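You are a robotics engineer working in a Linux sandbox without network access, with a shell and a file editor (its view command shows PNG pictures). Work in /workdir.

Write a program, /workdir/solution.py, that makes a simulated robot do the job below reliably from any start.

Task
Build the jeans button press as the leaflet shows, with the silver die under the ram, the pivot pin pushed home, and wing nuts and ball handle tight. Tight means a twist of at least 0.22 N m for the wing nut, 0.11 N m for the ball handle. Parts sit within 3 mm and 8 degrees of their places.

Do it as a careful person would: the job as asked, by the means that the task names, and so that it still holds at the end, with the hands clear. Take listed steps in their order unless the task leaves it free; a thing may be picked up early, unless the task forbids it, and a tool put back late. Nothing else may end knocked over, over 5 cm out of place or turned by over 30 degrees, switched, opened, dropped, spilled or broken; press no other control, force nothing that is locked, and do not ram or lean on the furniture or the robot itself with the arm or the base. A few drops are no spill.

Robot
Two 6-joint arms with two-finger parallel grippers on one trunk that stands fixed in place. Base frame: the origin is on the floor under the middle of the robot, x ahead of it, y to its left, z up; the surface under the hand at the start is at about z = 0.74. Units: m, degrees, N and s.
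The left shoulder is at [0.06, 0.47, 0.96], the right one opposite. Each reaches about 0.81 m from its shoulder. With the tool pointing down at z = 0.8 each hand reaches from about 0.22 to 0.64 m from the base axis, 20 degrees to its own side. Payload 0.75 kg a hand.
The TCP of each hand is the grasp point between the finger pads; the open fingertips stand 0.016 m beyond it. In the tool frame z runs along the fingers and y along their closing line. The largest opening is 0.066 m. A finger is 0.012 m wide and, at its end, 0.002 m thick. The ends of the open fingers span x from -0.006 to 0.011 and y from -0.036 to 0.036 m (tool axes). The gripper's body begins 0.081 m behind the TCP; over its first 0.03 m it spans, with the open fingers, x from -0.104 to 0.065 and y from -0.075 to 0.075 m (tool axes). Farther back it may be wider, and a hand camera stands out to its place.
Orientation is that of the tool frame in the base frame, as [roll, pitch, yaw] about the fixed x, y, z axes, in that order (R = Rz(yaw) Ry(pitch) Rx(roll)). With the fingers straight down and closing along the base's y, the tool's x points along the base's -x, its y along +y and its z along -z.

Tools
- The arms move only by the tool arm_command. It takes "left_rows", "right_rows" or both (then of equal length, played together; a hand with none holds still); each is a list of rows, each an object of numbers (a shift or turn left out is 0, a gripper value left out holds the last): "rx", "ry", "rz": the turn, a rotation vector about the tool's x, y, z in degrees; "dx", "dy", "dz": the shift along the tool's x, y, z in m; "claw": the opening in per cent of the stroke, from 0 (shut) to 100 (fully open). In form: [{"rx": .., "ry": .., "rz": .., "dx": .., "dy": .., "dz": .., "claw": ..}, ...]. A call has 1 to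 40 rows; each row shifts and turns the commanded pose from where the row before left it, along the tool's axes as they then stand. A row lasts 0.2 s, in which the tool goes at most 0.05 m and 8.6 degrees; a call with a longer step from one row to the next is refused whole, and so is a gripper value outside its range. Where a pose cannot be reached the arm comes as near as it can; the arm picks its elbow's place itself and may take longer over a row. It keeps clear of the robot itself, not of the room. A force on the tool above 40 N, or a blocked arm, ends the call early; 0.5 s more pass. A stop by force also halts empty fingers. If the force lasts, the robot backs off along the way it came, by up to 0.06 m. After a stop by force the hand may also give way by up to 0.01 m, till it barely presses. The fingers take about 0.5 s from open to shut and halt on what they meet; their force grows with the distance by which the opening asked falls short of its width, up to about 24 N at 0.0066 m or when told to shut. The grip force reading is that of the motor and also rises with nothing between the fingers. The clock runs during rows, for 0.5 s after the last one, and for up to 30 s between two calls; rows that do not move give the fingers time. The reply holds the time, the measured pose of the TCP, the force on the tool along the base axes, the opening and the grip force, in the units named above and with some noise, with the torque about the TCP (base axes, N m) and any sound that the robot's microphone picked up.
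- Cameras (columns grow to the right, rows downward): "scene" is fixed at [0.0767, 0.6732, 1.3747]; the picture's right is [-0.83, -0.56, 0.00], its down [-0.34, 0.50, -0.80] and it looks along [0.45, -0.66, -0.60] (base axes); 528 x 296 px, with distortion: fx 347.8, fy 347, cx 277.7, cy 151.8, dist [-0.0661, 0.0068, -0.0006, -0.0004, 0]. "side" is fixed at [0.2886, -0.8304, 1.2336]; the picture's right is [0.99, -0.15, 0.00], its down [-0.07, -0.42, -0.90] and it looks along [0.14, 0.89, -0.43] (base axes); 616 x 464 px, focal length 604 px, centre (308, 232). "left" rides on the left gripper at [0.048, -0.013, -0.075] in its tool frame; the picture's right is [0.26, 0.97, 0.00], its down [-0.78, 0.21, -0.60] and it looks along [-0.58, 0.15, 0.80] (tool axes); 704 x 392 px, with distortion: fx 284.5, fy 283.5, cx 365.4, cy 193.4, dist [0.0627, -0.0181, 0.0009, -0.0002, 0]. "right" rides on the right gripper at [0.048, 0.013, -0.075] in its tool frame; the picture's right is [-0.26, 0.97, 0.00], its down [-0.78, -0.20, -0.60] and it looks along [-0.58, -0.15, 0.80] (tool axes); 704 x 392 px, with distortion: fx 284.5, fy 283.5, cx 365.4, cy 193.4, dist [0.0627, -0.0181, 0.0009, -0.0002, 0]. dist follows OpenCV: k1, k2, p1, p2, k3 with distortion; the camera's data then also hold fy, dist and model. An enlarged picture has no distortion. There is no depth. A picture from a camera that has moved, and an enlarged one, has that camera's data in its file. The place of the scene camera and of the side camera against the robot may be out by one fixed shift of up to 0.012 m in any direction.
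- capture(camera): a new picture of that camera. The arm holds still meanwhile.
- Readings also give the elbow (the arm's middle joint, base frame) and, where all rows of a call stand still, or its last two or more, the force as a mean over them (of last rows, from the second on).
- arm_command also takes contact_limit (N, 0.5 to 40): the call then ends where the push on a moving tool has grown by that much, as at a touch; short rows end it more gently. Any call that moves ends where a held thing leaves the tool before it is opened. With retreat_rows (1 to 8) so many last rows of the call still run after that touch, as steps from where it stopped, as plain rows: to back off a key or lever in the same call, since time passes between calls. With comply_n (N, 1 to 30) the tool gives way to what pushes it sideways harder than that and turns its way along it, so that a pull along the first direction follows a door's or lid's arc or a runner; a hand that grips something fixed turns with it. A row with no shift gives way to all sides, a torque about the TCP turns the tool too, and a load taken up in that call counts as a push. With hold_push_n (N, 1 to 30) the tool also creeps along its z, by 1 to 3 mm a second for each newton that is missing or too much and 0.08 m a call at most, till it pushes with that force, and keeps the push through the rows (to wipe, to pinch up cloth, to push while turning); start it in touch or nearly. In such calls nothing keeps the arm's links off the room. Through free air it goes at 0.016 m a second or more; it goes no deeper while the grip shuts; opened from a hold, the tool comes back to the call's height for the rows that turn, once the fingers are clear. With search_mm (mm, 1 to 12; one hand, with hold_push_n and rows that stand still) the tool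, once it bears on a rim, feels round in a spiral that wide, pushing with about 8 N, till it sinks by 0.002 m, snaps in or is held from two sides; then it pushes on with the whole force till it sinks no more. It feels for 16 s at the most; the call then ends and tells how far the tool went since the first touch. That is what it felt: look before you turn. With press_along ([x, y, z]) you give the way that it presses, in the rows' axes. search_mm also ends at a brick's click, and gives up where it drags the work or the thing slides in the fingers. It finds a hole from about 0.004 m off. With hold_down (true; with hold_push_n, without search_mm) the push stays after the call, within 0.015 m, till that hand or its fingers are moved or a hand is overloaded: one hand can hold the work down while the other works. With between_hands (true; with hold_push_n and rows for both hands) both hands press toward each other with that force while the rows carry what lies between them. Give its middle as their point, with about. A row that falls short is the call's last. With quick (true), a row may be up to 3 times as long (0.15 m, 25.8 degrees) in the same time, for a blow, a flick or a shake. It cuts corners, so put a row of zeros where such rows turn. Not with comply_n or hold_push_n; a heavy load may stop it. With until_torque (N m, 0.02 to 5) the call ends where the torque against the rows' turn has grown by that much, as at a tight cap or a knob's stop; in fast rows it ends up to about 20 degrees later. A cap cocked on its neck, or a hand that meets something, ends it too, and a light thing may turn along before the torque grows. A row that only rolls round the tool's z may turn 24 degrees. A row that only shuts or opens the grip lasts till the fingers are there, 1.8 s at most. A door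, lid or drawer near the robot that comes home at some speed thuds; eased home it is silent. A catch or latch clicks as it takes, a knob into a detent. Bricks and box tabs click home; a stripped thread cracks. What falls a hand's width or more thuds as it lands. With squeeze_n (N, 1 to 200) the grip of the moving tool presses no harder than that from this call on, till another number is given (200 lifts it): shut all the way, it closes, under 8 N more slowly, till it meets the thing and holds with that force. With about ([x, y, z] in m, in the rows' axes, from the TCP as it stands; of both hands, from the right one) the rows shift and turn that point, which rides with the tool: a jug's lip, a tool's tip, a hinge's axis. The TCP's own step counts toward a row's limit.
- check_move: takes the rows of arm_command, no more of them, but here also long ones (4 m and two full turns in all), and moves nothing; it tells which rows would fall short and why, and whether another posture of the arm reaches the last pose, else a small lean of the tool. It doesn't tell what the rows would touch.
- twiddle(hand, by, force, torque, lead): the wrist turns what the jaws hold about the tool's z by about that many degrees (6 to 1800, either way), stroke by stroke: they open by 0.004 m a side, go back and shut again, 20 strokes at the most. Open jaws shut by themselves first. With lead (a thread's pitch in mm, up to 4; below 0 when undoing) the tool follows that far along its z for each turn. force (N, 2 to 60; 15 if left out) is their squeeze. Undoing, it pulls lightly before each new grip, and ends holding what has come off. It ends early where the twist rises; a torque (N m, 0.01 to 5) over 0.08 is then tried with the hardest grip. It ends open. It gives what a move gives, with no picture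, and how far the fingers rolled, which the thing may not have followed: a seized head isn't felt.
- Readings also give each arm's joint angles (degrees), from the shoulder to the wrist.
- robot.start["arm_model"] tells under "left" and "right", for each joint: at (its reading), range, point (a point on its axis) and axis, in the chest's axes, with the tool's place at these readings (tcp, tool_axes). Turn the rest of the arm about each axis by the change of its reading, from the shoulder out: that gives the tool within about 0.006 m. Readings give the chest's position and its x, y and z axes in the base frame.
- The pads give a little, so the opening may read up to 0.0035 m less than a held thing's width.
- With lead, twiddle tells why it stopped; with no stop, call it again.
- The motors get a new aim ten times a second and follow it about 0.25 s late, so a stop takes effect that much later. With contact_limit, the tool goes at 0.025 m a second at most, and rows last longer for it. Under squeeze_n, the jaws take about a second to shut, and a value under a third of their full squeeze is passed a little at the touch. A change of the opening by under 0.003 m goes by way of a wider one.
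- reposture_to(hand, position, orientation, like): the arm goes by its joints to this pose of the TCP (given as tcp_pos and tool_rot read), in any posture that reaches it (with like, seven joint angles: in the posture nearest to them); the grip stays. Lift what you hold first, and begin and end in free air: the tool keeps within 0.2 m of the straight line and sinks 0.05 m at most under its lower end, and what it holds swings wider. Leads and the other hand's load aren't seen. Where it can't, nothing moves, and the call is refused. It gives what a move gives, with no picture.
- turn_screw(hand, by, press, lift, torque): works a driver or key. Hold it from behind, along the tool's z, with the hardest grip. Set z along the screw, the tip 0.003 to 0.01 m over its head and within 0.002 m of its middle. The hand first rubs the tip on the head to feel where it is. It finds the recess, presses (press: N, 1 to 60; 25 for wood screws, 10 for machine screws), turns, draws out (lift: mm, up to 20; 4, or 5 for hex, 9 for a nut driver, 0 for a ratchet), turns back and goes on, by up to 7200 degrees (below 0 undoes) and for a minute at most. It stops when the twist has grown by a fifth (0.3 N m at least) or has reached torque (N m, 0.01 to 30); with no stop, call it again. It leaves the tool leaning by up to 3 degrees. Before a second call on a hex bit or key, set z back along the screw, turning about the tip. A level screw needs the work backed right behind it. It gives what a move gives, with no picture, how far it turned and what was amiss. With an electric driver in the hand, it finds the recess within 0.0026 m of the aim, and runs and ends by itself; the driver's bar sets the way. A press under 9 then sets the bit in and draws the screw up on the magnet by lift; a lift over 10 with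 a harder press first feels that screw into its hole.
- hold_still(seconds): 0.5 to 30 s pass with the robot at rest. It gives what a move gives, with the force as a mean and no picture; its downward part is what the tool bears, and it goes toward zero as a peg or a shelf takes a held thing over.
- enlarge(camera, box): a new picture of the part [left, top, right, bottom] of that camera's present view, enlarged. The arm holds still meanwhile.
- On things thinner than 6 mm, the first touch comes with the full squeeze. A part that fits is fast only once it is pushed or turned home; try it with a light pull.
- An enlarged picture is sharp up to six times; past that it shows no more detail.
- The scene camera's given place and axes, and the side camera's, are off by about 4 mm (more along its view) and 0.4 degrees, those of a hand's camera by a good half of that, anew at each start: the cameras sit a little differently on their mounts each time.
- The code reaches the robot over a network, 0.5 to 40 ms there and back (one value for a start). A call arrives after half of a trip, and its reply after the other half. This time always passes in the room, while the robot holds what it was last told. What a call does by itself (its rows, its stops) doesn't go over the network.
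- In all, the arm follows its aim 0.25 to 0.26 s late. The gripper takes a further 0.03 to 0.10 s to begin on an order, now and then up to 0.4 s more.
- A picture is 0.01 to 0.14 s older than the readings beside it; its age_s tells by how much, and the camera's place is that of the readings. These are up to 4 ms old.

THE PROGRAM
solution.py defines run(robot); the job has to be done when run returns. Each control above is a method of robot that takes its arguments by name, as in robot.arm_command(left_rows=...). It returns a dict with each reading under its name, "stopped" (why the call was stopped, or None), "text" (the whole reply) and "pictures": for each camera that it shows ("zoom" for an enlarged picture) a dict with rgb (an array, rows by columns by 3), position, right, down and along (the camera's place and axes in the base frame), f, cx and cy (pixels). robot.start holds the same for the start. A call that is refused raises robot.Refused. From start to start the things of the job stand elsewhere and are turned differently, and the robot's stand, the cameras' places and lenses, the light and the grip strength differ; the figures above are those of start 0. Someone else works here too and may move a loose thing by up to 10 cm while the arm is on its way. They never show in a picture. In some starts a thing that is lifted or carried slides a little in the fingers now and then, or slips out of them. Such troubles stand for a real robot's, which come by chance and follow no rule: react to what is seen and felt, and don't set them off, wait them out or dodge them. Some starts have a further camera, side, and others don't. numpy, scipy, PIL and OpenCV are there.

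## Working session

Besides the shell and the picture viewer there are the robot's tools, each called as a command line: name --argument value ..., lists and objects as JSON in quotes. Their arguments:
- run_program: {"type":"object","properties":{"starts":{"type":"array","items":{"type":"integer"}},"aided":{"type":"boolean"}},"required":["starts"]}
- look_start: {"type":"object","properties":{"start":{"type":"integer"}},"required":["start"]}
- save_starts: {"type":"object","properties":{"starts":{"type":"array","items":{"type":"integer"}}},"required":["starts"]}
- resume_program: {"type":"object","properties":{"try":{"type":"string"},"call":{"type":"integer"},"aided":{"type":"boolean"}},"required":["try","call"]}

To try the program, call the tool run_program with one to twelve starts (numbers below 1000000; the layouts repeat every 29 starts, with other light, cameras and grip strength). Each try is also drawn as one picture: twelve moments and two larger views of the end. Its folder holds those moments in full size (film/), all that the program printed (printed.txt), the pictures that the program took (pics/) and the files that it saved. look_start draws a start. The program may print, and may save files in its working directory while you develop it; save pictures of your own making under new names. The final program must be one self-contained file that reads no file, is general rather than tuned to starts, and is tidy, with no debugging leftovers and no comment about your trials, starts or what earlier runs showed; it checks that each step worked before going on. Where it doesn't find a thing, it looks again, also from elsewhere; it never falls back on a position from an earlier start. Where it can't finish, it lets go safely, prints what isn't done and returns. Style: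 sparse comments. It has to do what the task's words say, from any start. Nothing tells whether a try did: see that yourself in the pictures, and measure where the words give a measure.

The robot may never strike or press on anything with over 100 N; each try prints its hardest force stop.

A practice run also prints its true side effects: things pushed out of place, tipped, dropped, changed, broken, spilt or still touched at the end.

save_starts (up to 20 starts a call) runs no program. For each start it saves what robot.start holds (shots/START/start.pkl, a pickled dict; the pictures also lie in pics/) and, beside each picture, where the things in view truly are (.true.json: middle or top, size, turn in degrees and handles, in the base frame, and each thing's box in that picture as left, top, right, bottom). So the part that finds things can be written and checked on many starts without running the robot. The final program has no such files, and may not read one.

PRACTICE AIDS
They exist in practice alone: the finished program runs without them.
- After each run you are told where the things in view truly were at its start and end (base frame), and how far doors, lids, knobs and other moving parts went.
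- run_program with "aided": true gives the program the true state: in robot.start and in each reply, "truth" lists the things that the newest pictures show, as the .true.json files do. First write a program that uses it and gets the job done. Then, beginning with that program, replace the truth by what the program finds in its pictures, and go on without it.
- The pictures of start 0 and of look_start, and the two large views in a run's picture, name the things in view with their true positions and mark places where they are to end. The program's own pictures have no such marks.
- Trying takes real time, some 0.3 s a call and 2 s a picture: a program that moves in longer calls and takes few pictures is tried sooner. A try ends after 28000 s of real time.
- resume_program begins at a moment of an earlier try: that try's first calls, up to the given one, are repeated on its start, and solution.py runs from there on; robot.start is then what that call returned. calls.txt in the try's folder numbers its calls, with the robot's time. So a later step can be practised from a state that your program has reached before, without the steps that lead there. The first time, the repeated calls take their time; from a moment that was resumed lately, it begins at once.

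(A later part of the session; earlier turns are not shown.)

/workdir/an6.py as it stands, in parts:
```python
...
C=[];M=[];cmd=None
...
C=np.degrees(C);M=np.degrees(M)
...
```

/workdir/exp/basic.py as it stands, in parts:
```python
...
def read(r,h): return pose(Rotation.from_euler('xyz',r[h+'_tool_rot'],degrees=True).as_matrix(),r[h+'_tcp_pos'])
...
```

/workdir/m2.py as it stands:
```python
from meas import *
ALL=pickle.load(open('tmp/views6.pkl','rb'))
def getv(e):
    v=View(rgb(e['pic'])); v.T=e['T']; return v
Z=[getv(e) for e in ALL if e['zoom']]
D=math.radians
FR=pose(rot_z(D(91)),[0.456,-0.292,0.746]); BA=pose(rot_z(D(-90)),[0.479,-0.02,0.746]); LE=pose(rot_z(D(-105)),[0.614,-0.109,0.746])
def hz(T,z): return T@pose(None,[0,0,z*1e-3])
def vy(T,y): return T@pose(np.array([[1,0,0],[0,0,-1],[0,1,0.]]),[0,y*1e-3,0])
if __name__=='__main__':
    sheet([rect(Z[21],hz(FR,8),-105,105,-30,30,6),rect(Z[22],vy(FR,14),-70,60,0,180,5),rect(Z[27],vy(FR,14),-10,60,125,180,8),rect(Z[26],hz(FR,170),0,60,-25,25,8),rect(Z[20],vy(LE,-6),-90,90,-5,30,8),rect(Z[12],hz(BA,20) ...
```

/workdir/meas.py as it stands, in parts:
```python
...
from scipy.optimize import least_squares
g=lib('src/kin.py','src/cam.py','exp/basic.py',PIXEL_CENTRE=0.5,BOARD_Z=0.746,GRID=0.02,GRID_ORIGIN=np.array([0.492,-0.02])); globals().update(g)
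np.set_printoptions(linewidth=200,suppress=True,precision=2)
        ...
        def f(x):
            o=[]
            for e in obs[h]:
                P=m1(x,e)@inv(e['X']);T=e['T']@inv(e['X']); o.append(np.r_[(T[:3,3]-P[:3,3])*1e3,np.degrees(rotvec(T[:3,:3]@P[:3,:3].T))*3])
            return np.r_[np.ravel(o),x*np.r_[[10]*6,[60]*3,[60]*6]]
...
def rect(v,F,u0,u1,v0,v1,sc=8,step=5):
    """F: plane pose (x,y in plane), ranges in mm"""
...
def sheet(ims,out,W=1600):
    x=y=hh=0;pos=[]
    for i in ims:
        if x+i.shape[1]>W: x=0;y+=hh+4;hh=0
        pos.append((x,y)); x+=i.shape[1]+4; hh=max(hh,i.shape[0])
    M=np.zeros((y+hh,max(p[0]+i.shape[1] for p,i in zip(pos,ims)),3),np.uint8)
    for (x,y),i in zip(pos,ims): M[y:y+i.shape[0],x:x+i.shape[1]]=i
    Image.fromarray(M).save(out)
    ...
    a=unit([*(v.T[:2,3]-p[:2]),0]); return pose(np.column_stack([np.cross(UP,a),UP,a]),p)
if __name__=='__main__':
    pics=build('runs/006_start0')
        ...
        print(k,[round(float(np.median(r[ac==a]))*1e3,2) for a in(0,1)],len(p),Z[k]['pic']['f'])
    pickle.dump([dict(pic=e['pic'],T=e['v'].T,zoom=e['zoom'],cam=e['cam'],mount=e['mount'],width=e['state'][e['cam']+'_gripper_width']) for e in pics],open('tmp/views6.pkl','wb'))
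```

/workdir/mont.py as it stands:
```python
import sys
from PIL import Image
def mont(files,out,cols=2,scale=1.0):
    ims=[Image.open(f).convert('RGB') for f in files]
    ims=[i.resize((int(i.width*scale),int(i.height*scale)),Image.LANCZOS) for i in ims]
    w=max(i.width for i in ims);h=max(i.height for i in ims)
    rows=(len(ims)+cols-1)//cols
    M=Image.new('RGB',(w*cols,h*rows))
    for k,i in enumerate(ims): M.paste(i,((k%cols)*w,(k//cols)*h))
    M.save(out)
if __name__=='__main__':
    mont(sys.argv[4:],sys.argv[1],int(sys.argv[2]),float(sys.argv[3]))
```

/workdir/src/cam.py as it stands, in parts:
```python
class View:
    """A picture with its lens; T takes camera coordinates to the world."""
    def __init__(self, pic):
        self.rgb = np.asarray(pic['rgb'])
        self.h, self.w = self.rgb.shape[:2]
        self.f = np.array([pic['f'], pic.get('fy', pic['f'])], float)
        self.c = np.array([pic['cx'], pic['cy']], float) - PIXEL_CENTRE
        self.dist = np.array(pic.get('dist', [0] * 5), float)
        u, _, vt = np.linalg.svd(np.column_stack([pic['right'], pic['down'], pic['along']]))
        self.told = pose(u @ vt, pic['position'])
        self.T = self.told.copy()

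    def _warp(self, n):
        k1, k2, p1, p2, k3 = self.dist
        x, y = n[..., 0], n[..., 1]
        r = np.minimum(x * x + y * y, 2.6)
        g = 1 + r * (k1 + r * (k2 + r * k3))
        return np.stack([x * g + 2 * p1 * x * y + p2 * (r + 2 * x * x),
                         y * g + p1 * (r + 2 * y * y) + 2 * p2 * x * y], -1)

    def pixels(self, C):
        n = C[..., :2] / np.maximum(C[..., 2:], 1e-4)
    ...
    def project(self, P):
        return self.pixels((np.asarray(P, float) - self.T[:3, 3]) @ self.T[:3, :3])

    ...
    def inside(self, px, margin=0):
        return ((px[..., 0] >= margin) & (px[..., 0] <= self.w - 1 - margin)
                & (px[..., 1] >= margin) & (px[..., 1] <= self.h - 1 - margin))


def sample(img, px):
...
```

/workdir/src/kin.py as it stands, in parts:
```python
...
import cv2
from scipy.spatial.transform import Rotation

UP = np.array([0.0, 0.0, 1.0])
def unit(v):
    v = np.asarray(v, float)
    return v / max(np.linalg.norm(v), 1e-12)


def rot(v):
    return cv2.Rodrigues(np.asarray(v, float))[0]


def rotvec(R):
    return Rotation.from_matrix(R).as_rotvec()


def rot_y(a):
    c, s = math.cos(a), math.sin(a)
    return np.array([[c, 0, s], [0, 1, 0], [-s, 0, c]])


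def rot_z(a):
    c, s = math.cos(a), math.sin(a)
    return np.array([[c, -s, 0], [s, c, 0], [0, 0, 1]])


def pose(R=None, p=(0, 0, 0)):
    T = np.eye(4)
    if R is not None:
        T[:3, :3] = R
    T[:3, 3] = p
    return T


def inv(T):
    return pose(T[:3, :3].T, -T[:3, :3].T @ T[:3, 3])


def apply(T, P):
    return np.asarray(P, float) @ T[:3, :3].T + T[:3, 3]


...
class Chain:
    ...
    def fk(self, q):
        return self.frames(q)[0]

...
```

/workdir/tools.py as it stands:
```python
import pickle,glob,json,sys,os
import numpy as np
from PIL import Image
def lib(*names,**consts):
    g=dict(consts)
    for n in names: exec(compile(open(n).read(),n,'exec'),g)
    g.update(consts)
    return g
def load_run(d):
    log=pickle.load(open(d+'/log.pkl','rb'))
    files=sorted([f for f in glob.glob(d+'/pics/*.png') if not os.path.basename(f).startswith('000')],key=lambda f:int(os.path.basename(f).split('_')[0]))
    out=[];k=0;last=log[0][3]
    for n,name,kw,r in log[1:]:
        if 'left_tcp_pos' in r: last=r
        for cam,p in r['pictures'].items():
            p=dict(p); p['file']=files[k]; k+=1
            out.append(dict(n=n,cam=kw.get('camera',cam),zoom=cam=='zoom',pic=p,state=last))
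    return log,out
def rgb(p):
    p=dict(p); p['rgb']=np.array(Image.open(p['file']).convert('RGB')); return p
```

View /workdir/tmp/a.png

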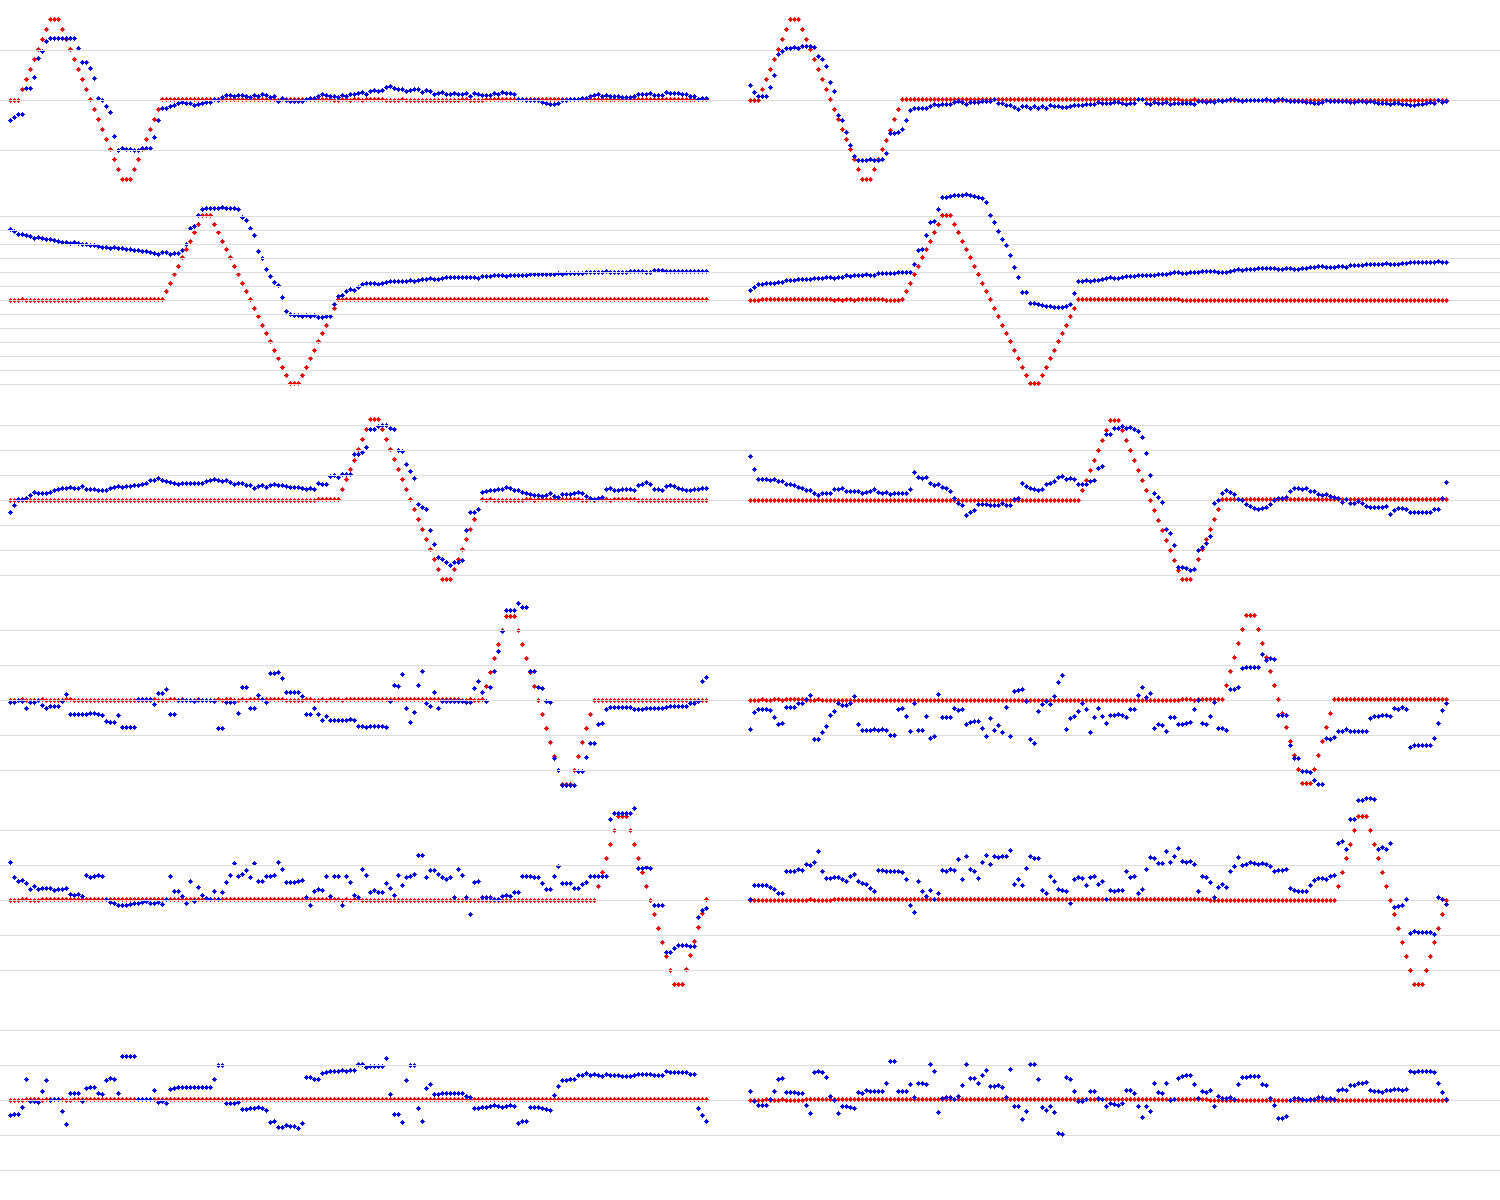

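View /workdir/tmp/b.png

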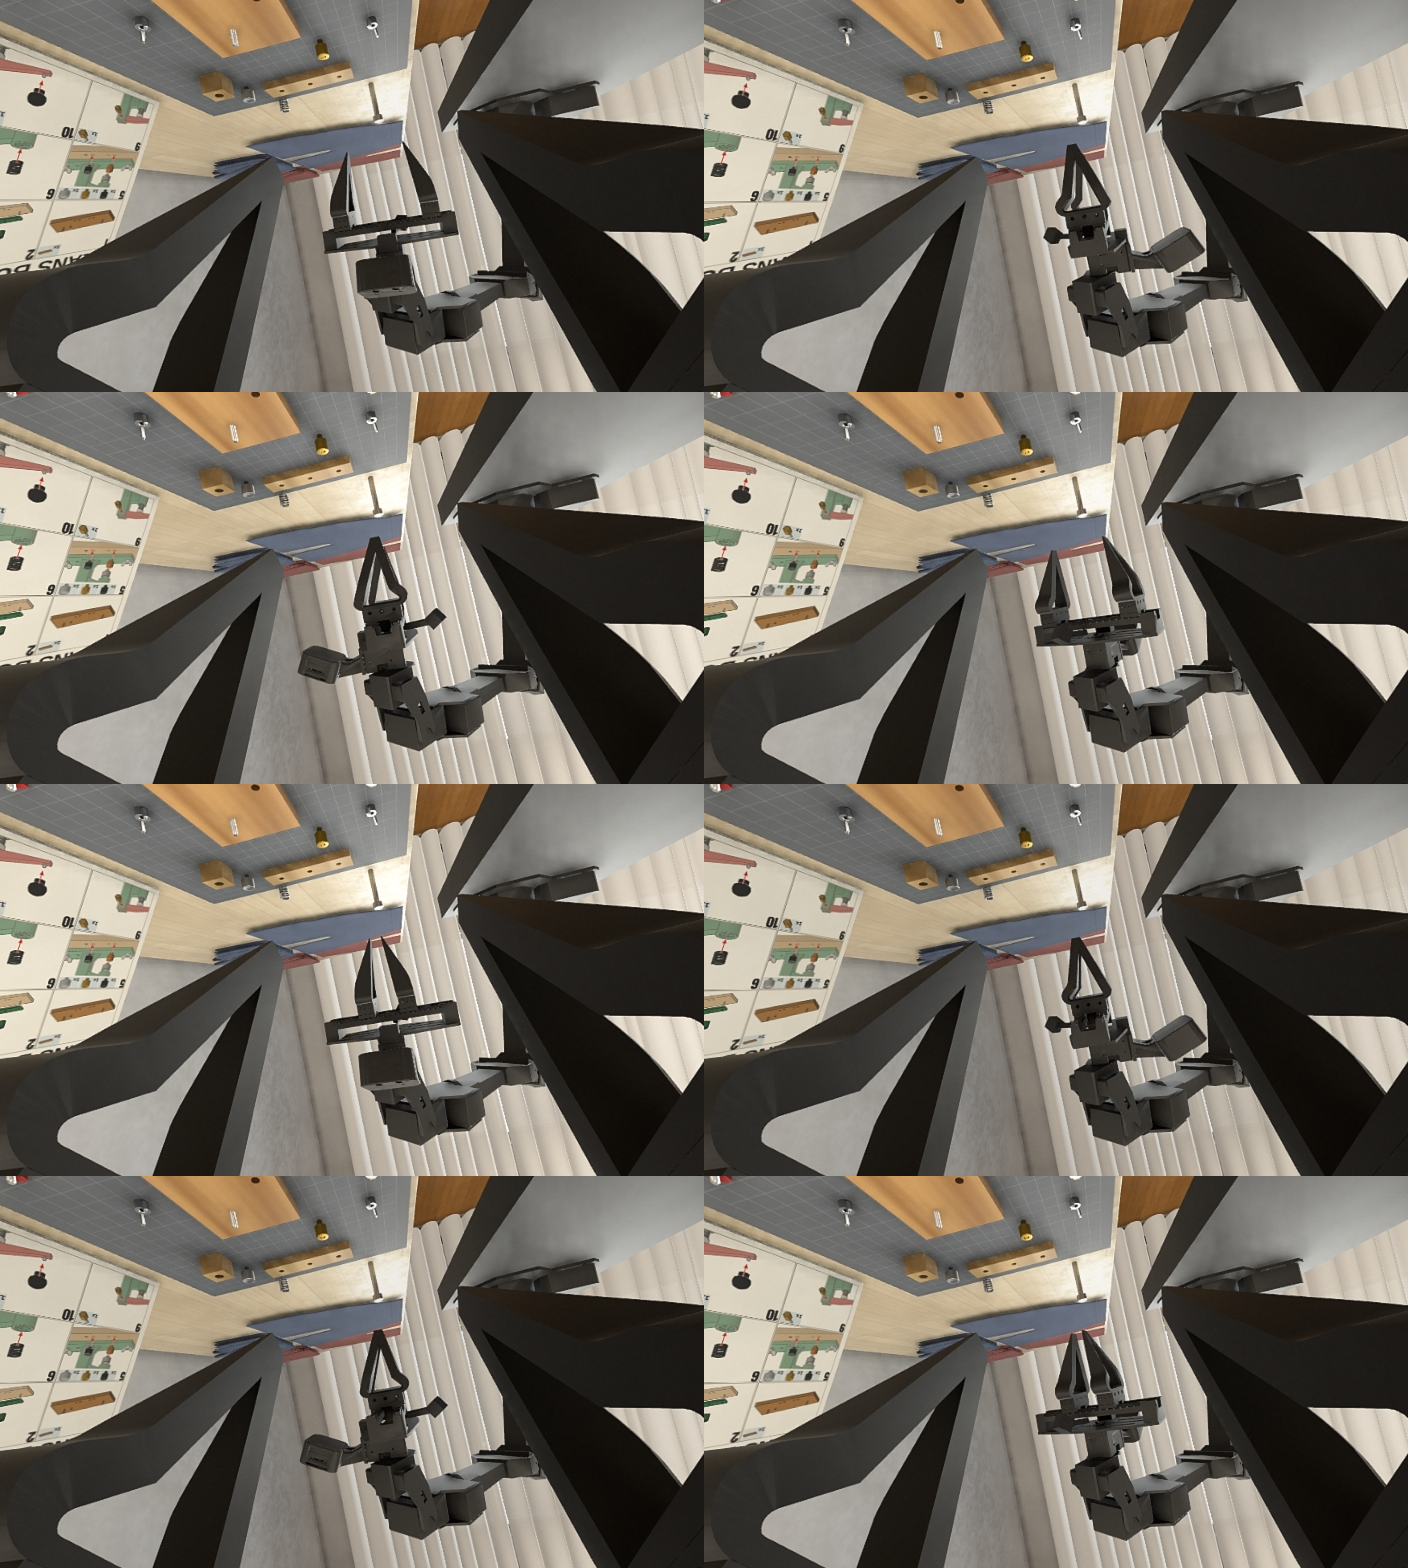

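```bash
cd /workdir; cat >> an6.py <<'E'
for a,b in((2,40),(115,143)):
  for i in range(a,b):
    P=ch.fk(np.radians(M[i]));Q=ch.fk(np.radians(C[i]));u=rot_z(np.radians(C[0][0]))
    print(i,C[i]-C[0],M[i]-C[0],(P[:3,3]-Q[:3,3])@u*1e3)
E
python3 an6.py runs/007_start0 | tail -66; sed -n 1,12p runs/007_start0/calls.txt | cut -c1-250
```

```text
2 [0. 0. 0. 0. 0. 0.] [-0.15  2.35  0.   -0.01  0.26 -0.2 ] [ -0.85  -1.38 -22.51]
3 [ 0.1  0.  -0.   0.   0.  -0. ] [-0.14  2.33  0.02 -0.02  0.28 -0.1 ] [ -0.98  -2.32 -22.41]
4 [ 0.2  0.  -0.  -0.   0.   0. ] [ 0.12  2.3   0.02 -0.12  0.24  0.29] [ -0.86  -1.08 -22.09]
5 [ 0.3  0.   0.  -0.   0.   0. ] [ 0.12  2.27  0.09 -0.04  0.15 -0.02] [ -0.93  -1.8  -22.11]
6 [ 0.4  0.   0.  -0.   0.   0. ] [ 0.22  2.21  0.15 -0.03  0.19 -0.02] [ -1.28  -1.74 -22.01]
7 [ 0.5  0.   0.  -0.   0.   0. ] [ 0.41  2.22  0.13 -0.    0.14 -0.03] [ -1.09  -0.84 -21.9 ]
8 [ 0.6  0.  -0.   0.   0.  -0. ] [ 0.48  2.19  0.14 -0.08  0.16  0.12] [ -1.13  -1.28 -21.71]
9 [ 0.7  0.  -0.  -0.   0.   0. ] [ 0.59  2.16  0.13 -0.12  0.16  0.28] [ -1.12  -1.37 -21.4 ]
10 [ 0.8  0.  -0.  -0.   0.   0. ] [ 0.61  2.14  0.15 -0.1   0.17 -0.  ] [ -1.23  -2.03 -21.4 ]
11 [ 0.8  0.  -0.  -0.   0.   0. ] [ 0.62  2.12  0.19 -0.09  0.14  0.  ] [ -1.32  -1.96 -21.41]
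12 [ 0.8  0.  -0.  -0.   0.   0. ] [ 0.62  2.1   0.21 -0.09  0.15  0.  ] [ -1.44  -1.95 -21.31]
13 [ 0.7  0.  -0.  -0.   0.   0. ] [ 0.61  2.07  0.23 -0.03  0.15 -0.16] [ -1.54  -0.92 -21.2 ]
14 [ 0.6  0.  -0.   0.   0.  -0. ] [ 0.61  2.05  0.22  0.08  0.16 -0.35] [ -1.54   0.29 -21.01]
15 [ 0.5 -0.  -0.   0.   0.   0. ] [ 0.61  2.03  0.25 -0.21  0.08  0.09] [ -1.41   0.51 -20.81]
16 [ 0.4  0.  -0.  -0.   0.   0. ] [ 0.61  2.04  0.23 -0.21  0.07  0.09] [ -1.29   1.44 -20.71]
17 [ 0.3  0.  -0.  -0.   0.   0. ] [ 0.51  2.01  0.24 -0.21  0.08  0.09] [ -1.38   1.46 -20.61]
18 [ 0.2  0.  -0.  -0.   0.   0. ] [ 0.38  1.98  0.27 -0.2   0.04 -0.02] [ -1.41   1.14 -20.49]
19 [ 0.1  0.  -0.  -0.   0.   0. ] [ 0.38  1.97  0.2  -0.21  0.35  0.17] [ -2.01   2.1  -20.4 ]
20 [ 0.  0. -0. -0.  0.  0.] [ 0.31  1.94  0.22 -0.2   0.33  0.18] [ -2.01   2.46 -20.2 ]
21 [-0.1  0.  -0.  -0.   0.   0. ] [ 0.22  1.94  0.21 -0.2   0.33  0.18] [ -1.96   2.48 -20.1 ]
22 [-0.2  0.  -0.  -0.   0.   0. ] [ 0.01  1.91  0.19 -0.21  0.35  0.09] [ -1.94   1.5  -19.71]
23 [-0.3  0.  -0.  -0.   0.   0. ] [-0.01  1.89  0.19 -0.22  0.34  0.08] [ -1.9    2.23 -19.5 ]
24 [-0.4  0.  -0.  -0.   0.   0. ] [-0.07  1.87  0.18 -0.31  0.01  0.28] [ -0.85   2.36 -18.8 ]
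25 [-0.5  0.  -0.  -0.   0.   0. ] [-0.12  1.85  0.23 -0.31 -0.04  0.3 ] [ -0.9    2.81 -18.81]
26 [-0.6  0.  -0.  -0.   0.   0. ] [-0.37  1.86  0.26 -0.33 -0.04  0.29] [ -1.01   1.43 -19.1 ]
27 [-0.7  0.  -0.  -0.   0.   0. ] [-0.5   1.86  0.26 -0.22 -0.08  0.09] [ -0.93   1.36 -19.  ]
28 [-0.8  0.  -0.  -0.   0.   0. ] [-0.49  1.85  0.26 -0.39 -0.07  0.63] [ -0.92   2.   -18.91]
29 [-0.8  0.  -0.  -0.   0.   0. ] [-0.49  1.81  0.28 -0.39 -0.07  0.62] [ -1.01   1.94 -18.7 ]
30 [-0.8  0.  -0.  -0.   0.   0. ] [-0.49  1.8   0.27 -0.39 -0.07  0.62] [ -1.01   1.94 -18.6 ]
31 [-0.7  0.  -0.  -0.   0.   0. ] [-0.5   1.78  0.28 -0.39 -0.06  0.62] [ -1.08   0.93 -18.5 ]
32 [-0.6  0.  -0.  -0.   0.   0. ] [-0.5   1.78  0.29  0.   -0.05  0.  ] [ -1.13   0.92 -18.5 ]
33 [-0.5  0.  -0.  -0.   0.   0. ] [-0.48  1.74  0.31  0.01 -0.03  0.01] [ -1.33   0.19 -18.31]
34 [-0.4  0.  -0.  -0.   0.   0. ] [-0.49  1.72  0.32  0.   -0.02  0.01] [ -1.4   -0.81 -18.22]
35 [-0.3  0.  -0.  -0.   0.   0. ] [-0.49  1.68  0.38  0.   -0.05  0.01] [ -1.58  -1.75 -18.21]
36 [-0.2  0.  -0.   0.   0.   0. ] [-0.37  1.67  0.39 -0.06 -0.05  0.14] [ -1.63  -1.73 -18.21]
37 [-0.1  0.  -0.  -0.   0.   0. ] [-0.21  1.64  0.44  0.09 -0.03 -0.03] [ -1.9   -0.77 -18.21]
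38 [ 0.  0. -0.  0.  0.  0.] [-0.08  1.69  0.38  0.1  -0.06 -0.02] [ -1.55  -0.52 -18.3 ]
39 [ 0.   0.3 -0.  -0.   0.   0. ] [-0.08  1.69  0.37  0.15  0.   -0.04] [ -1.73  -0.38 -15.48]
115 [ 0.   0.  -0.6  0.  -0.   0. ] [ 0.03  0.8  -0.25 -0.04 -0.21  0.04] [-0.82  0.19 -9.59]
116 [ 0.   0.  -0.4 -0.  -0.   0. ] [ 0.07  0.8  -0.25  0.17  0.26 -0.12] [-1.33  1.06 -8.92]
117 [ 0.   0.  -0.2 -0.  -0.   0. ] [ 0.06  0.77 -0.19  0.27  0.27 -0.12] [-0.73  1.21 -7.77]
118 [ 0.  0.  0.  0. -0.  0.] [ 0.04  0.83  0.14  0.11  0.04 -0.11] [-0.69  0.67 -8.8 ]
119 [ 0.   0.   0.   0.2 -0.   0. ] [ 0.04  0.83  0.17 -0.03  0.03 -0.11] [-0.81 -0.17 -9.01]
120 [ 0.   0.   0.   0.4 -0.   0. ] [ 0.04  0.84  0.19  0.17  0.03 -0.09] [-0.86 -0.16 -9.21]
121 [ 0.   0.  -0.   0.6 -0.   0. ] [ 0.06  0.87  0.18  0.41  0.01 -0.08] [-0.78  0.13 -9.4 ]
122 [ 0.   0.  -0.   0.8 -0.   0. ] [ 0.05  0.87  0.21  0.69  0.01 -0.1 ] [-0.9   0.23 -9.6 ]
123 [ 0.  0. -0.  1. -0.  0.] [ 0.07  0.86  0.22  0.98  0.06 -0.11] [-1.09  0.66 -9.62]
124 [ 0.   0.   0.   1.2 -0.   0. ] [ 0.06  0.85  0.24  1.28  0.06 -0.09] [-1.2   0.75 -9.73]
125 [ 0.   0.   0.   1.2 -0.   0. ] [ 0.07  0.86  0.23  1.28  0.05 -0.08] [-1.14  0.81 -9.73]
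126 [ 0.   0.   0.   1.2 -0.   0. ] [ 0.06  0.87  0.19  1.28  0.11 -0.09] [-1.09  0.74 -9.62]
127 [ 0.  0.  0.  1. -0.  0.] [ 0.    0.87  0.19  1.37  0.11 -0.33] [-1.09  0.95 -9.61]
128 [ 0.   0.   0.   0.8 -0.   0. ] [ 0.    0.89  0.15  1.32  0.34 -0.31] [-1.64  1.3  -9.9 ]
129 [ 0.   0.   0.   0.6 -0.   0. ] [-0.    0.89  0.14  1.31  0.34 -0.31] [-1.57  1.71 -9.8 ]
130 [ 0.   0.   0.   0.4 -0.   0. ] [-0.    0.9   0.11  0.41  0.34 -0.11] [-1.43 -0.   -9.7 ]
131 [ 0.   0.   0.   0.2 -0.   0. ] [-0.    0.91  0.09  0.41  0.33 -0.11] [-1.31  0.47 -9.7 ]
132 [ 0.  0.  0. -0. -0.  0.] [-0.    0.91  0.09  0.18  0.33 -0.11] [-1.32  0.39 -9.7 ]
133 [ 0.   0.   0.  -0.2 -0.   0. ] [-0.03  0.92  0.07  0.17  0.24 -0.12] [-0.96  0.66 -9.51]
134 [ 0.   0.   0.  -0.4 -0.   0. ] [-0.03  0.91  0.1  -0.03  0.15 -0.14] [-0.81  0.58 -9.41]
135 [ 0.   0.   0.  -0.6 -0.   0. ] [-0.05  0.9   0.12 -0.03  0.15 -0.14] [-0.94  0.93 -9.52]
136 [ 0.   0.   0.  -0.8 -0.   0. ] [-0.05  0.92  0.08 -0.84  0.34  0.07] [-1.31 -0.57 -9.72]
137 [ 0.  0.  0. -1. -0.  0.] [-0.03  0.93  0.05 -1.01  0.47  0.19] [-1.57 -0.37 -9.83]
138 [ 0.   0.   0.  -1.2 -0.   0. ] [-0.01  0.92  0.1  -1.22  0.24  0.28] [-1.1  -0.12 -9.73]
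139 [ 0.   0.   0.  -1.2 -0.   0. ] [-0.01  0.93  0.1  -1.22  0.23  0.28] [-1.1  -0.12 -9.83]
140 [ 0.   0.   0.  -1.2 -0.   0. ] [ 0.    0.93  0.12 -1.22  0.23  0.29] [-1.16 -0.05 -9.93]
141 [ 0.  0.  0. -1. -0.  0.] [ 0.    0.94  0.13 -1.22  0.17  0.29] [-1.02 -0.53 -9.93]
142 [ 0.   0.   0.  -0.8 -0.   0. ] [ 0.    0.94  0.14 -1.02  0.17  0.35] [ -1.07  -0.51 -10.02]
1 1.6 s reposture_to
2 3.4 s reposture_to
3 4.9 s hold_still
4 8.4 s hold_still
5 9.3 s arm_command
6 10.2 s arm_command
7 11.1 s arm_command
8 12.0 s arm_command
9 12.9 s arm_command
10 13.8 s arm_command
11 14.7 s arm_command
12 15.6 s arm_command
```

```bash
cd /workdir; cat > m4.py <<'E'
from m2 import *
F=[e for e in ALL if not e['zoom']][29:]
FZ=[e for e in ALL if e['zoom']][29:]
ims=[]
for e,s in((F[0],1),(F[0],-1),(F[1],1)):
    v=getv(e); v.T=e['mount']
    ims.append(rect(v,pose(np.array([[1,0,0],[0,0,-1],[0,1,0.]]),[0,s*e['width']/2,0]),-35,35,-70,25,6))
log,pics=load_run('runs/007_start0')
for i,e in enumerate(pics):
    if i in (0,2,4):
        v=View(rgb(e['pic'])); T=read(e['state'],'left'); v.T=inv(T)@v.T
        P=np.array([[1,0,0],[0,0,-1],[0,1,0.]]) if i else np.array([[0,0,1],[1,0,0],[0,1,0.]])
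        ims.append(rect(v,pose(P,[0,0,0]),-130,130,-260,40,2,10))
sheet(ims,'tmp/a.png')
E
python3 m4.py; python3 mont.py tmp/b.png 2 1.0 $(ls runs/007_start0/pics/*_zoom.png | head -6)
```

```text
(no output)
```

View /workdir/tmp/a.png

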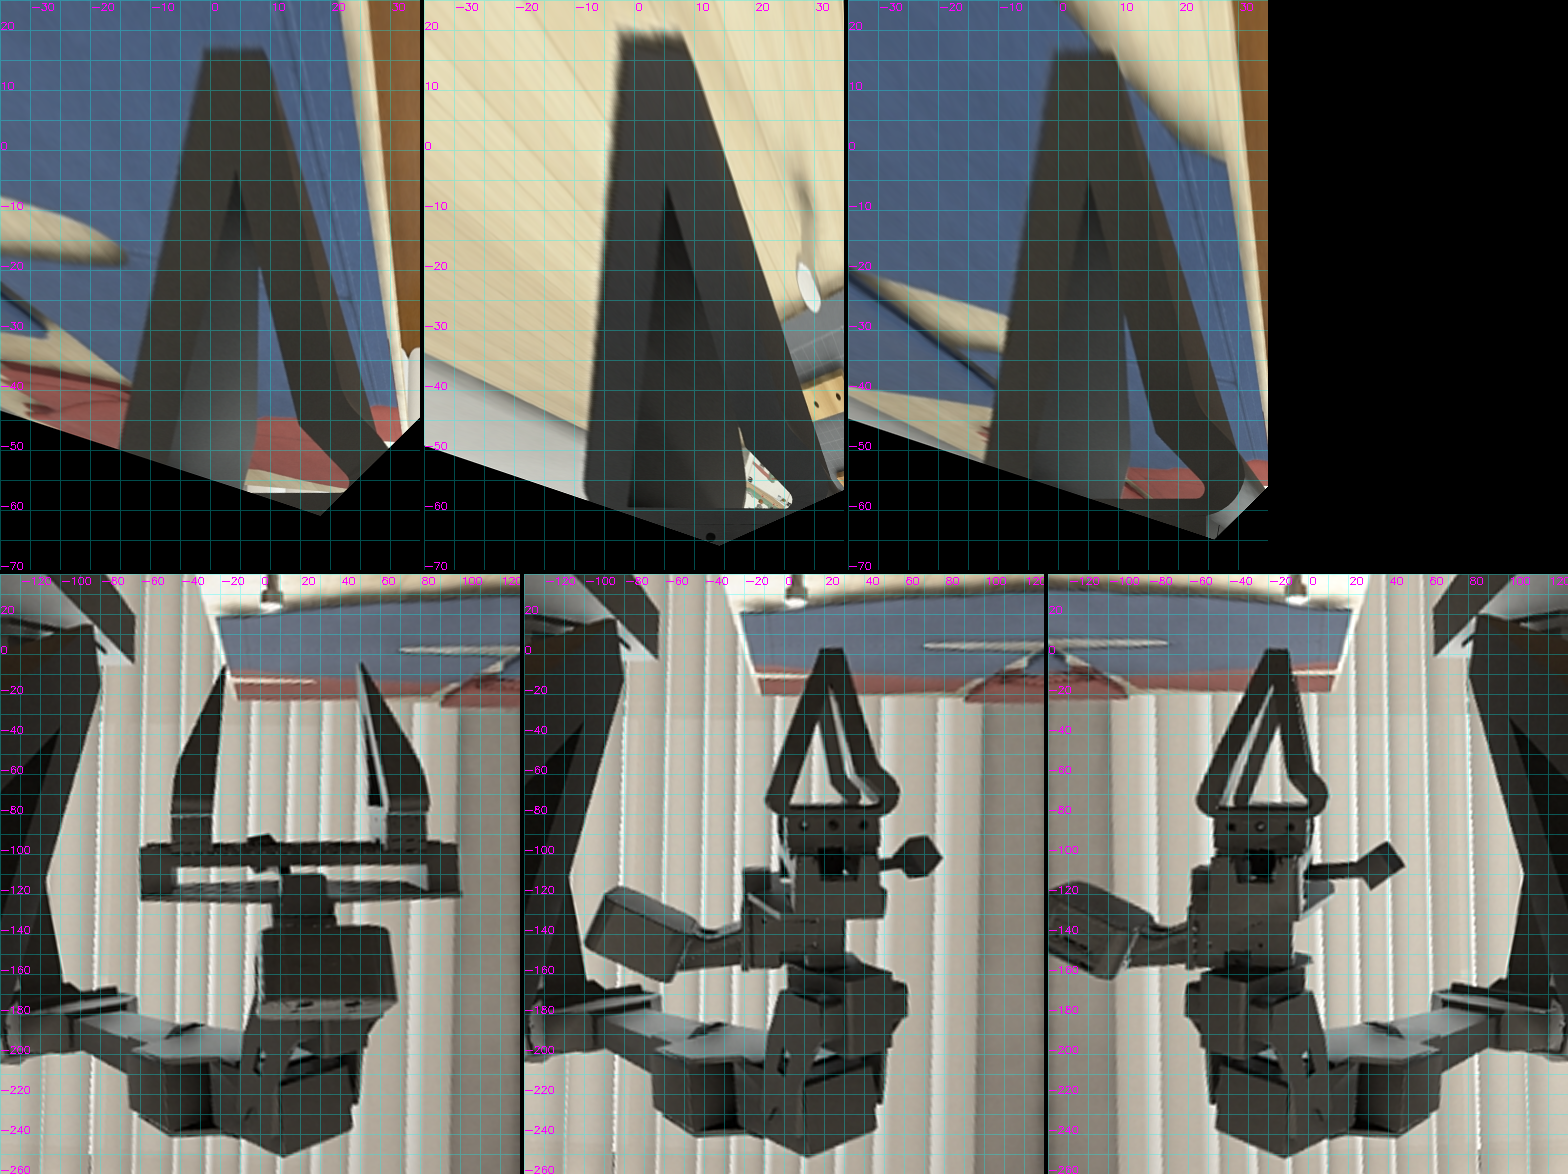

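```bash
cd /workdir
cat > src/shapes.py <<'E'


class Solid:
    """A convex body, given by its corners in mm."""

    def __init__(self, corners):
        P = self.corners = np.asarray(corners, float) / 1000
        hull = ConvexHull(P)
        eq = hull.equations
        self.planes = eq[np.unique(np.round(eq * [1, 1, 1, 100], 3), axis=0, return_index=True)[1]]
        face, k = np.nonzero(hull.neighbors > np.arange(len(eq))[:, None])
        edges = np.stack([P[hull.simplices[face, (k + 1) % 3]], P[hull.simplices[face, (k + 2) % 3]],
                          eq[face, :3], eq[hull.neighbors[face, k], :3]], 1)
        self.edges = edges[np.sum(edges[:, 2] * edges[:, 3], 1) < 0.99999]
        self.triangles = P[hull.simplices]


def box(x0, x1, y0, y1, z0, z1):
    return Solid([(x, y, z) for x in (x0, x1) for y in (y0, y1) for z in (z0, z1)])


def slab(outline, y0, y1):
    return Solid([(x, y, z) for x, z in outline for y in (y0, y1)])


def lathe(profile, x=0, y=0, sides=24):
    turn = np.arange(sides) * 2 * np.pi / sides
    return Solid([(x + r * math.cos(a), y + r * math.sin(a), z) for r, z in profile for a in turn])


def ring(centre, diameter, normal=UP):
    """The rim of a hole or a mark on a flat face, as edges."""
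    normal = unit(normal)
    u = unit(np.cross(normal, [0.9, 0.1, 0.3]))
    turn = np.linspace(0, 2 * np.pi, 25)[:, None]
    P = (centre + diameter / 2 * (np.cos(turn) * u + np.sin(turn) * np.cross(normal, u))) / 1000
    return np.stack([P[:-1], P[1:], np.tile(normal, (24, 1)), np.tile(normal, (24, 1))], 1)


class Shape:
    """Convex bodies joined to one thing."""

    def __init__(self, solids, rings=()):
        self.solids = solids
        self.planes = np.vstack([s.planes for s in solids])
        self.firsts = np.cumsum([0] + [len(s.planes) for s in solids[:-1]])
        self.edges = np.vstack([s.edges for s in solids] + list(rings))
        bend = np.sum(self.edges[:, 2] * self.edges[:, 3], 1)
        self.sharp = (bend < 0.8) | (bend > 0.999999)
        self.corners = np.vstack([s.corners for s in solids])
        self.middle = (self.corners.min(0) + self.corners.max(0)) / 2
        self.radius = np.linalg.norm(self.corners - self.middle, axis=1).max()
        self._skin = None

    def gap(self, P):
        """How far points lie outside, at least."""
        return np.maximum.reduceat(P @ self.planes[:, :3].T + self.planes[:, 3], self.firsts, axis=1).min(1)

    def hides(self, P, eye, grow=-0.0002):
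        start = P @ self.planes[:, :3].T + self.planes[:, 3] - grow
        fall = start - (self.planes[:, :3] @ eye + self.planes[:, 3] - grow)
        t = start / np.where(np.abs(fall) < 1e-12, 1e-12, fall)
        enter = np.maximum.reduceat(np.where(fall > -1e-12, t, 0), self.firsts, axis=1)
        leave = np.minimum.reduceat(np.where(fall > -1e-12, 1, t), self.firsts, axis=1)
        return (np.maximum(enter, 0) < np.minimum(leave, 1)).any(1)

    def outline(self, eye, count):
        """Points on the edges seen from eye, and the edges' directions."""
        E = self.edges
        front = np.einsum('ijk,ik->ij', E[:, 2:], eye - E[:, 0]) > 0
        E = E[(front[:, 0] != front[:, 1]) | (front[:, 0] & self.sharp)]
        along = E[:, 1] - E[:, 0]
        length = np.linalg.norm(np.cross(along, unit(eye - self.middle)), axis=1) + 1e-9
        ends = np.cumsum(length)
        at = (np.arange(count) + 0.5) * ends[-1] / count
        k = np.searchsorted(ends, at)
        P = E[k, 1] - along[k] * ((ends[k] - at) / length[k])[:, None]
        seen = ~self.hides(P, eye)
        return P[seen], (along[k] / np.linalg.norm(along[k], axis=1, keepdims=True))[seen]

    @property
    def skin(self):
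        if self._skin is None:
            step = 0.003 if self.radius < 0.06 else 0.005
            points = [self.corners]
            for tri in np.vstack([s.triangles for s in self.solids]):
                n = int(np.linalg.norm(tri - np.roll(tri, 1, 0), axis=1).max() / step) + 1
                i, j = np.triu_indices(n + 1)
                points.append(np.column_stack([i, j - i, n - j]) / n @ tri)
            points = np.vstack(points)
            self._skin = points[np.unique(np.round(points / step), axis=0, return_index=True)[1]]
        return self._skin


def die(radius, recess):
    return Shape([lathe([(3.2, 0), (3.8, 0.6), (3.8, 8)]), lathe([(radius, 8), (radius, 25), (radius - 0.5, 25.5)])],
                 [ring((0, 0, 25.5), recess)] if recess else [])


def sphere(radius, z, top):
    return [(radius * math.cos(a), z + radius * math.sin(a)) for a in np.linspace(-1.0, math.asin((top - z) / radius), 9)]


WING = [(6, 1), (7, 1), (17, 7), (17, 17), (11, 17.5), (5.5, 9)]
SHAPES = {
    'base': Shape([box(-125, 125, -55, 55, 0, 20), lathe([(3, 20), (3, 38), (2, 39)], 85, 13, 12),
                   lathe([(3, 20), (3, 38), (2, 39)], -85, 13, 12), lathe([(3, 20), (3, 27)], 58, 13, 12)],
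                  [ring((x, -35, 20), d) for x, d in ((-50, 8.6), (10, 8.6), (-32, 8), (28, 8))]),
    'frame': Shape([box(-100, 100, -24, 24, 0, 10), box(15, 41, -13, 13, 10, 146),
                    box(14.4, 41.6, 6.8, 13.4, 146, 170), box(14.4, 41.6, -13.4, -6.8, 146, 170),
                    slab([(0, 10), (15, 10), (15, 40)], -6, 6), slab([(-17, 85), (15, 70), (15, 112), (-17, 107)], -8, 8),
                    lathe([(15, 78), (15, 116)], -30)],
                   [ring((x, 0, 10), d) for x, d in ((-85, 7.3), (85, 7.3), (58, 7.3), (-30, 8.6))]
                   + [ring((-30, 0, 116), 22), ring((28, -13.4, 158), 6.8, (0, -1, 0)), ring((28, 13.4, 158), 6.8, (0, 1, 0))]),
    'washer': Shape([lathe([(9, 0), (9, 2)])], [ring((0, 0, 2), 7), ring((0, 0, 0), 7, -UP)]),
    'wing nut': Shape([lathe([(7, 0), (7, 9)]), slab(WING, -1.5, 1.5), slab([(-x, z) for x, z in WING], -1.5, 1.5)],
                      [ring((0, 0, 9), 7), ring((0, 0, 0), 7, -UP)]),
    'silver die': die(11, 0),
    'brass die': die(9, 8),
    'black die': die(9, 11),
    'spring': Shape([lathe([(8.7, 0), (9.5, 1), (9.5, 25), (8.7, 26)])], [ring((0, 0, 25), 14), ring((0, 0, 1), 14, -UP)]),
    'ram': Shape([lathe([(5, 0), (5.85, 1), (5.85, 74)]), lathe([(11, 74), (11, 85), (10, 86)])]),
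    'lever': Shape([slab([(-82, 0), (-82, 8), (-62, 8), (-62, 0)], -6, 6),
                    slab([(-62, 0), (-62, 8), (17, 20), (82, 20), (82, 0)], -6, 6), lathe([(3, 8), (3, 18), (2, 19)], -72, 0, 12)],
                   [ring((68.4, 6 * s, 10), 6.8, (0, s, 0)) for s in (-1, 1)]),
    'pin': Shape([lathe([(1.8, 0), (3.1, 3), (3.1, 31)]), lathe([(9.2, 31), (9.2, 50)], sides=6)]),
    'ball': Shape([lathe([(9, 0), (9, 7)]), lathe(sphere(16, 19, 34))], [ring((0, 0, 0), 7, -UP)]),
    'strip': Shape([box(-39, 39, -4, 4, 0, 8)]),
}
E
sed -i 's/^from scipy.spatial.transform import Rotation/from scipy.spatial import ConvexHull\nfrom scipy.spatial.transform import Rotation/' src/kin.py
cat > src/fit.py <<'E'


def edge_points(view, shape, T, blockers, count):
    """The shape's visible edges: points in the world, their pixels, and unit normals in the picture."""
    eye = view.T[:3, 3]
    P, along = shape.outline(apply(inv(T), eye), count)
    P, along = apply(T, P), along @ T[:3, :3].T
    px = view.project(P)
    keep = view.inside(px, 3) & ((P - eye) @ view.T[:3, 2] > 0.02)
    for other, place, grow in list(blockers) + view.blockers:
        if keep.any():
            back = inv(place)
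            keep[keep] = ~other.hides(apply(back, P[keep]), apply(back, eye), grow)
    P, px = P[keep], px[keep]
    d = view.project(P + along[keep] * 1e-4) - px
    return P, px, d[:, ::-1] * [1, -1] / (np.linalg.norm(d, axis=1, keepdims=True) + 1e-9)


def edges_near(view, px, normal, reach, most=4):
    """Offsets along each normal at which the picture has an edge, and how clear these edges are."""
    coarse = max(1.0, reach / 14)
    step = 0.7 * coarse
    offsets = np.arange(-int(reach / step) - 2, int(reach / step) + 3) * step
    line = px[:, None] + offsets[:, None] * normal[:, None]
    side = (normal[:, ::-1] * [1, -1])[:, None] * 1.6 * coarse
    img = view.blurred(0.7 * coarse)
    one, two, three = (sample(img, line + k * side) for k in (-1, 0, 1))
    mean = (one + two + three) / 3
    level = np.sqrt(mean[:, 1:-1].mean(2) / 120 + 0.15)
    across = np.linalg.norm(mean[:, 2:] - mean[:, :-2], axis=2) / level
    slant = np.linalg.norm(one - three, axis=2)[:, 1:-1] * (step / 1.6 / coarse) / level
    lo, mid, hi = across[:, :-2], across[:, 1:-1], across[:, 2:]
    clear = mid ** 2 / (mid ** 2 + 12 ** 2 + 12 * slant[:, 1:-1] ** 2) * ((mid > lo) & (mid >= hi))
    where = offsets[2:-2] + step * np.clip(0.5 * (lo - hi) / np.minimum(lo - 2 * mid + hi, -1e-6), -0.5, 0.5)
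    clear = clear * view.inside(line[:, 2:-2], 1) * (0.5 + 0.5 * mid / (mid.max(1, keepdims=True) + 1e-6))
    best = np.argsort(-clear, axis=1)[:, :most]
    return np.take_along_axis(where, best, 1), np.take_along_axis(clear, best, 1)


def leeway(shift, turn, axes=np.eye(3)):
    """Information matrix of a pose known to so many mm and degrees along the given axes."""
    B = np.kron(np.eye(2), axes)
    return B @ np.diag(1 / np.r_[np.broadcast_to(shift, 3) * 1e-3, np.radians(np.broadcast_to(turn, 3))] ** 2) @ B.T


def fit_shape(views, shape, T, prior, reach=0.004, blockers=(), count=260, pivot=None, expected=None):
    """Moves T till the shape's edges lie on those in the pictures.

    Returns the pose, the share of the edges that were found, and how many were in view.
    """
    pivot = shape.middle if pivot is None else np.asarray(pivot, float)
    expected = T if expected is None else expected
    share, total = 0.0, 0
    for span in (reach, reach * 0.6, max(reach * 0.25, 0.0006), 0.0005):
        centre = apply(T, pivot)
        rows = []
        for view in views:
            P, px, normal = edge_points(view, shape, T, blockers, count)
            if len(P) < 4:
                continue
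            slope = np.column_stack([np.sum((view.project(P + e * 1e-5) - px) * normal, 1) for e in np.eye(3)]) * 1e5
            width = max(span * view.f[0] / np.linalg.norm(centre - view.T[:3, 3]), 2.0)
            rows.append((np.hstack([slope, np.cross(P - centre, slope)]), *edges_near(view, px, normal, width * 1.3),
                         np.full(len(P), width), np.full(len(P), max(0.7, 0.00015 * np.linalg.norm(slope, axis=1).mean()))))
        if not rows:
            return T, 0.0, 0
        J, where, clear, width, floor = (np.concatenate(column) for column in zip(*rows))
        off = np.r_[centre - apply(expected, pivot), rotvec(T[:3, :3] @ expected[:3, :3].T)]
        x = np.zeros(6)
        for part in (0.6, 0.5, 0.4, 0.3, 0.25, 0.2):
            sigma = np.maximum(width * part, floor)
            miss = where - (J @ x)[:, None]
            like = clear * np.exp(-0.5 * (miss / sigma[:, None]) ** 2)
            like /= like.sum(1, keepdims=True) + 0.15
            w = like.sum(1) / (2.5 * floor * np.sqrt(sigma / floor)) ** 2
            pull = np.sum(like * miss, 1) / (like.sum(1) + 1e-9)
            x += np.linalg.solve((J.T * w) @ J + prior, J.T @ (w * pull) - prior @ (off + x))
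        R = rot(x[3:])
        T = pose(R, centre + x[:3] - R @ centre) @ T
        miss = (where - (J @ x)[:, None]) / (1.6 * floor[:, None])
        share, total = float(np.mean(np.max(np.minimum(clear * 1.6, 1) * np.exp(-0.5 * miss ** 2), 1))), len(J)
    return T, share, total
E
python3 - <<'E'
s=open('/workdir/src/cam.py').read()
s=s.replace("""        self.T = self.told.copy()

""","""        self.T = self.told.copy()
        self.blockers = []
        self._blurred = {}

    def blurred(self, sigma):
        sigma = round(2 ** (round(2 * math.log2(sigma)) / 2), 2)
        if sigma not in self._blurred:
            self._blurred[sigma] = cv2.GaussianBlur(self.rgb.astype(np.float32), (0, 0), sigma)
        return self._blurred[sigma]

""",1)
open('/workdir/src/cam.py','w').write(s)
E
cat > m5.py <<'E'
from tools import *
from meas import sheet
import time
g=lib('src/kin.py','src/cam.py','src/shapes.py','src/fit.py',PIXEL_CENTRE=0.5,BOARD_Z=0.746,GRID=0.02,GRID_ORIGIN=np.array([0.492,-0.02])); globals().update(g)
D=math.radians
ALL=pickle.load(open('tmp/views6.pkl','rb'))
def getv(e):
    v=View(rgb(e['pic'])); v.T=e['T']; return v
Z=[getv(e) for e in ALL if e['zoom']]
def over(v,items,sc=1.0,crop=True):
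    im=cv2.resize(v.rgb,None,fx=sc,fy=sc,interpolation=cv2.INTER_CUBIC); al=[]
    for sh,T in items:
        P,px,n=edge_points(v,sh,T,[],int(500 if sh.radius>0.06 else 200)); al.append(px)
        for p in (px+0.5)*sc-0.5: cv2.circle(im,(int(round(p[0])),int(round(p[1]))),1 if sc>1.2 else 0,(255,0,255),-1)
    al=np.vstack(al)*sc
    if crop and len(al):
        a=np.maximum(al.min(0)-15,0).astype(int);b=(al.max(0)+15).astype(int); im=im[a[1]:b[1],a[0]:b[0]]
    return im
def at(x,y,z,yaw): return pose(rot_z(D(yaw)),[x,y,z])
THINGS={'brass die':(at(.408,.153,.746,0),[0,1]),'wing nut':(at(.329,.139,.746,107),[2,3]),'washer':(at(.322,.075,.754,0),[4,5]),'silver die':(at(.568,.231,.746,0),[6,7]),'spring':(at(.535,.317,.746,0),[8,9]),'ram':(at(.35,.357,.74,0),[10,11]),
'black die':(at(.286,-.073,.746,0),[16]),'pin':(pose(rot_y(D(-90))@rot_z(D(30)),[.403,-.21,.754]),[17,18]),'ball':(at(.613,-.348,.746,0),[19]),'lever':(at(.614,-.109,.746,-105),[20,22]),'base':(at(.479,-.02,.746,-90),[12,14,15]),'frame':(at(.456,-.292,.746,91),[21,22,23,24,25,26,27,28])}
if __name__=='__main__':
    ims=[]
    for k in sys.argv[2:] or THINGS:
        T0,ix=THINGS[k]; t=time.time()
        T,s,n=fit_shape([Z[i] for i in ix],SHAPES[k],T0,leeway((3,3,0.2),(0.2,0.2,10)),0.002,count=500 if k in('frame','base') else 260)
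        print(k,np.round((T[:3,3]-T0[:3,3])*1e3,2),np.round(np.degrees(rotvec(T[:3,:3]@T0[:3,:3].T)),2),round(s,2),n,round(time.time()-t,2))
        ims+=[over(Z[i],[(SHAPES[k],T)],float(sys.argv[1])) for i in ix]
    sheet(ims,'tmp/a.png',1700)
E
python3 m5.py 1.5 'brass die' 'wing nut' washer 'silver die' spring ram 'black die' pin ball
```

```text
brass die [ 0.13 -0.2   0.04] [-0.    0.07  1.24] 0.81 427 0.05
wing nut [ 0.22 -0.03  0.01] [-0.03  0.05 -0.  ] 0.58 437 0.05
washer [ 0.2  -0.05  0.26] [-0.06 -0.07 -0.66] 0.77 520 0.05
silver die [ 0.25  0.02 -0.02] [-0.08  0.    2.07] 0.71 417 0.06
spring [ 0.29  0.18 -0.5 ] [-0.27  0.04  5.39] 0.55 408 0.05
ram [0.03 0.63 0.  ] [-0.26 -0.    0.11] 0.73 429 0.04
black die [ 0.4   0.17 -0.12] [ 0.09 -0.08  2.72] 0.69 211 0.03
pin [ 0.25  0.03 -0.04] [ 0.   -0.15 -0.14] 0.73 481 0.05
ball [ 1.89 -0.18 -0.12] [ 0.02 -0.02 -0.1 ] 0.51 176 0.03
```

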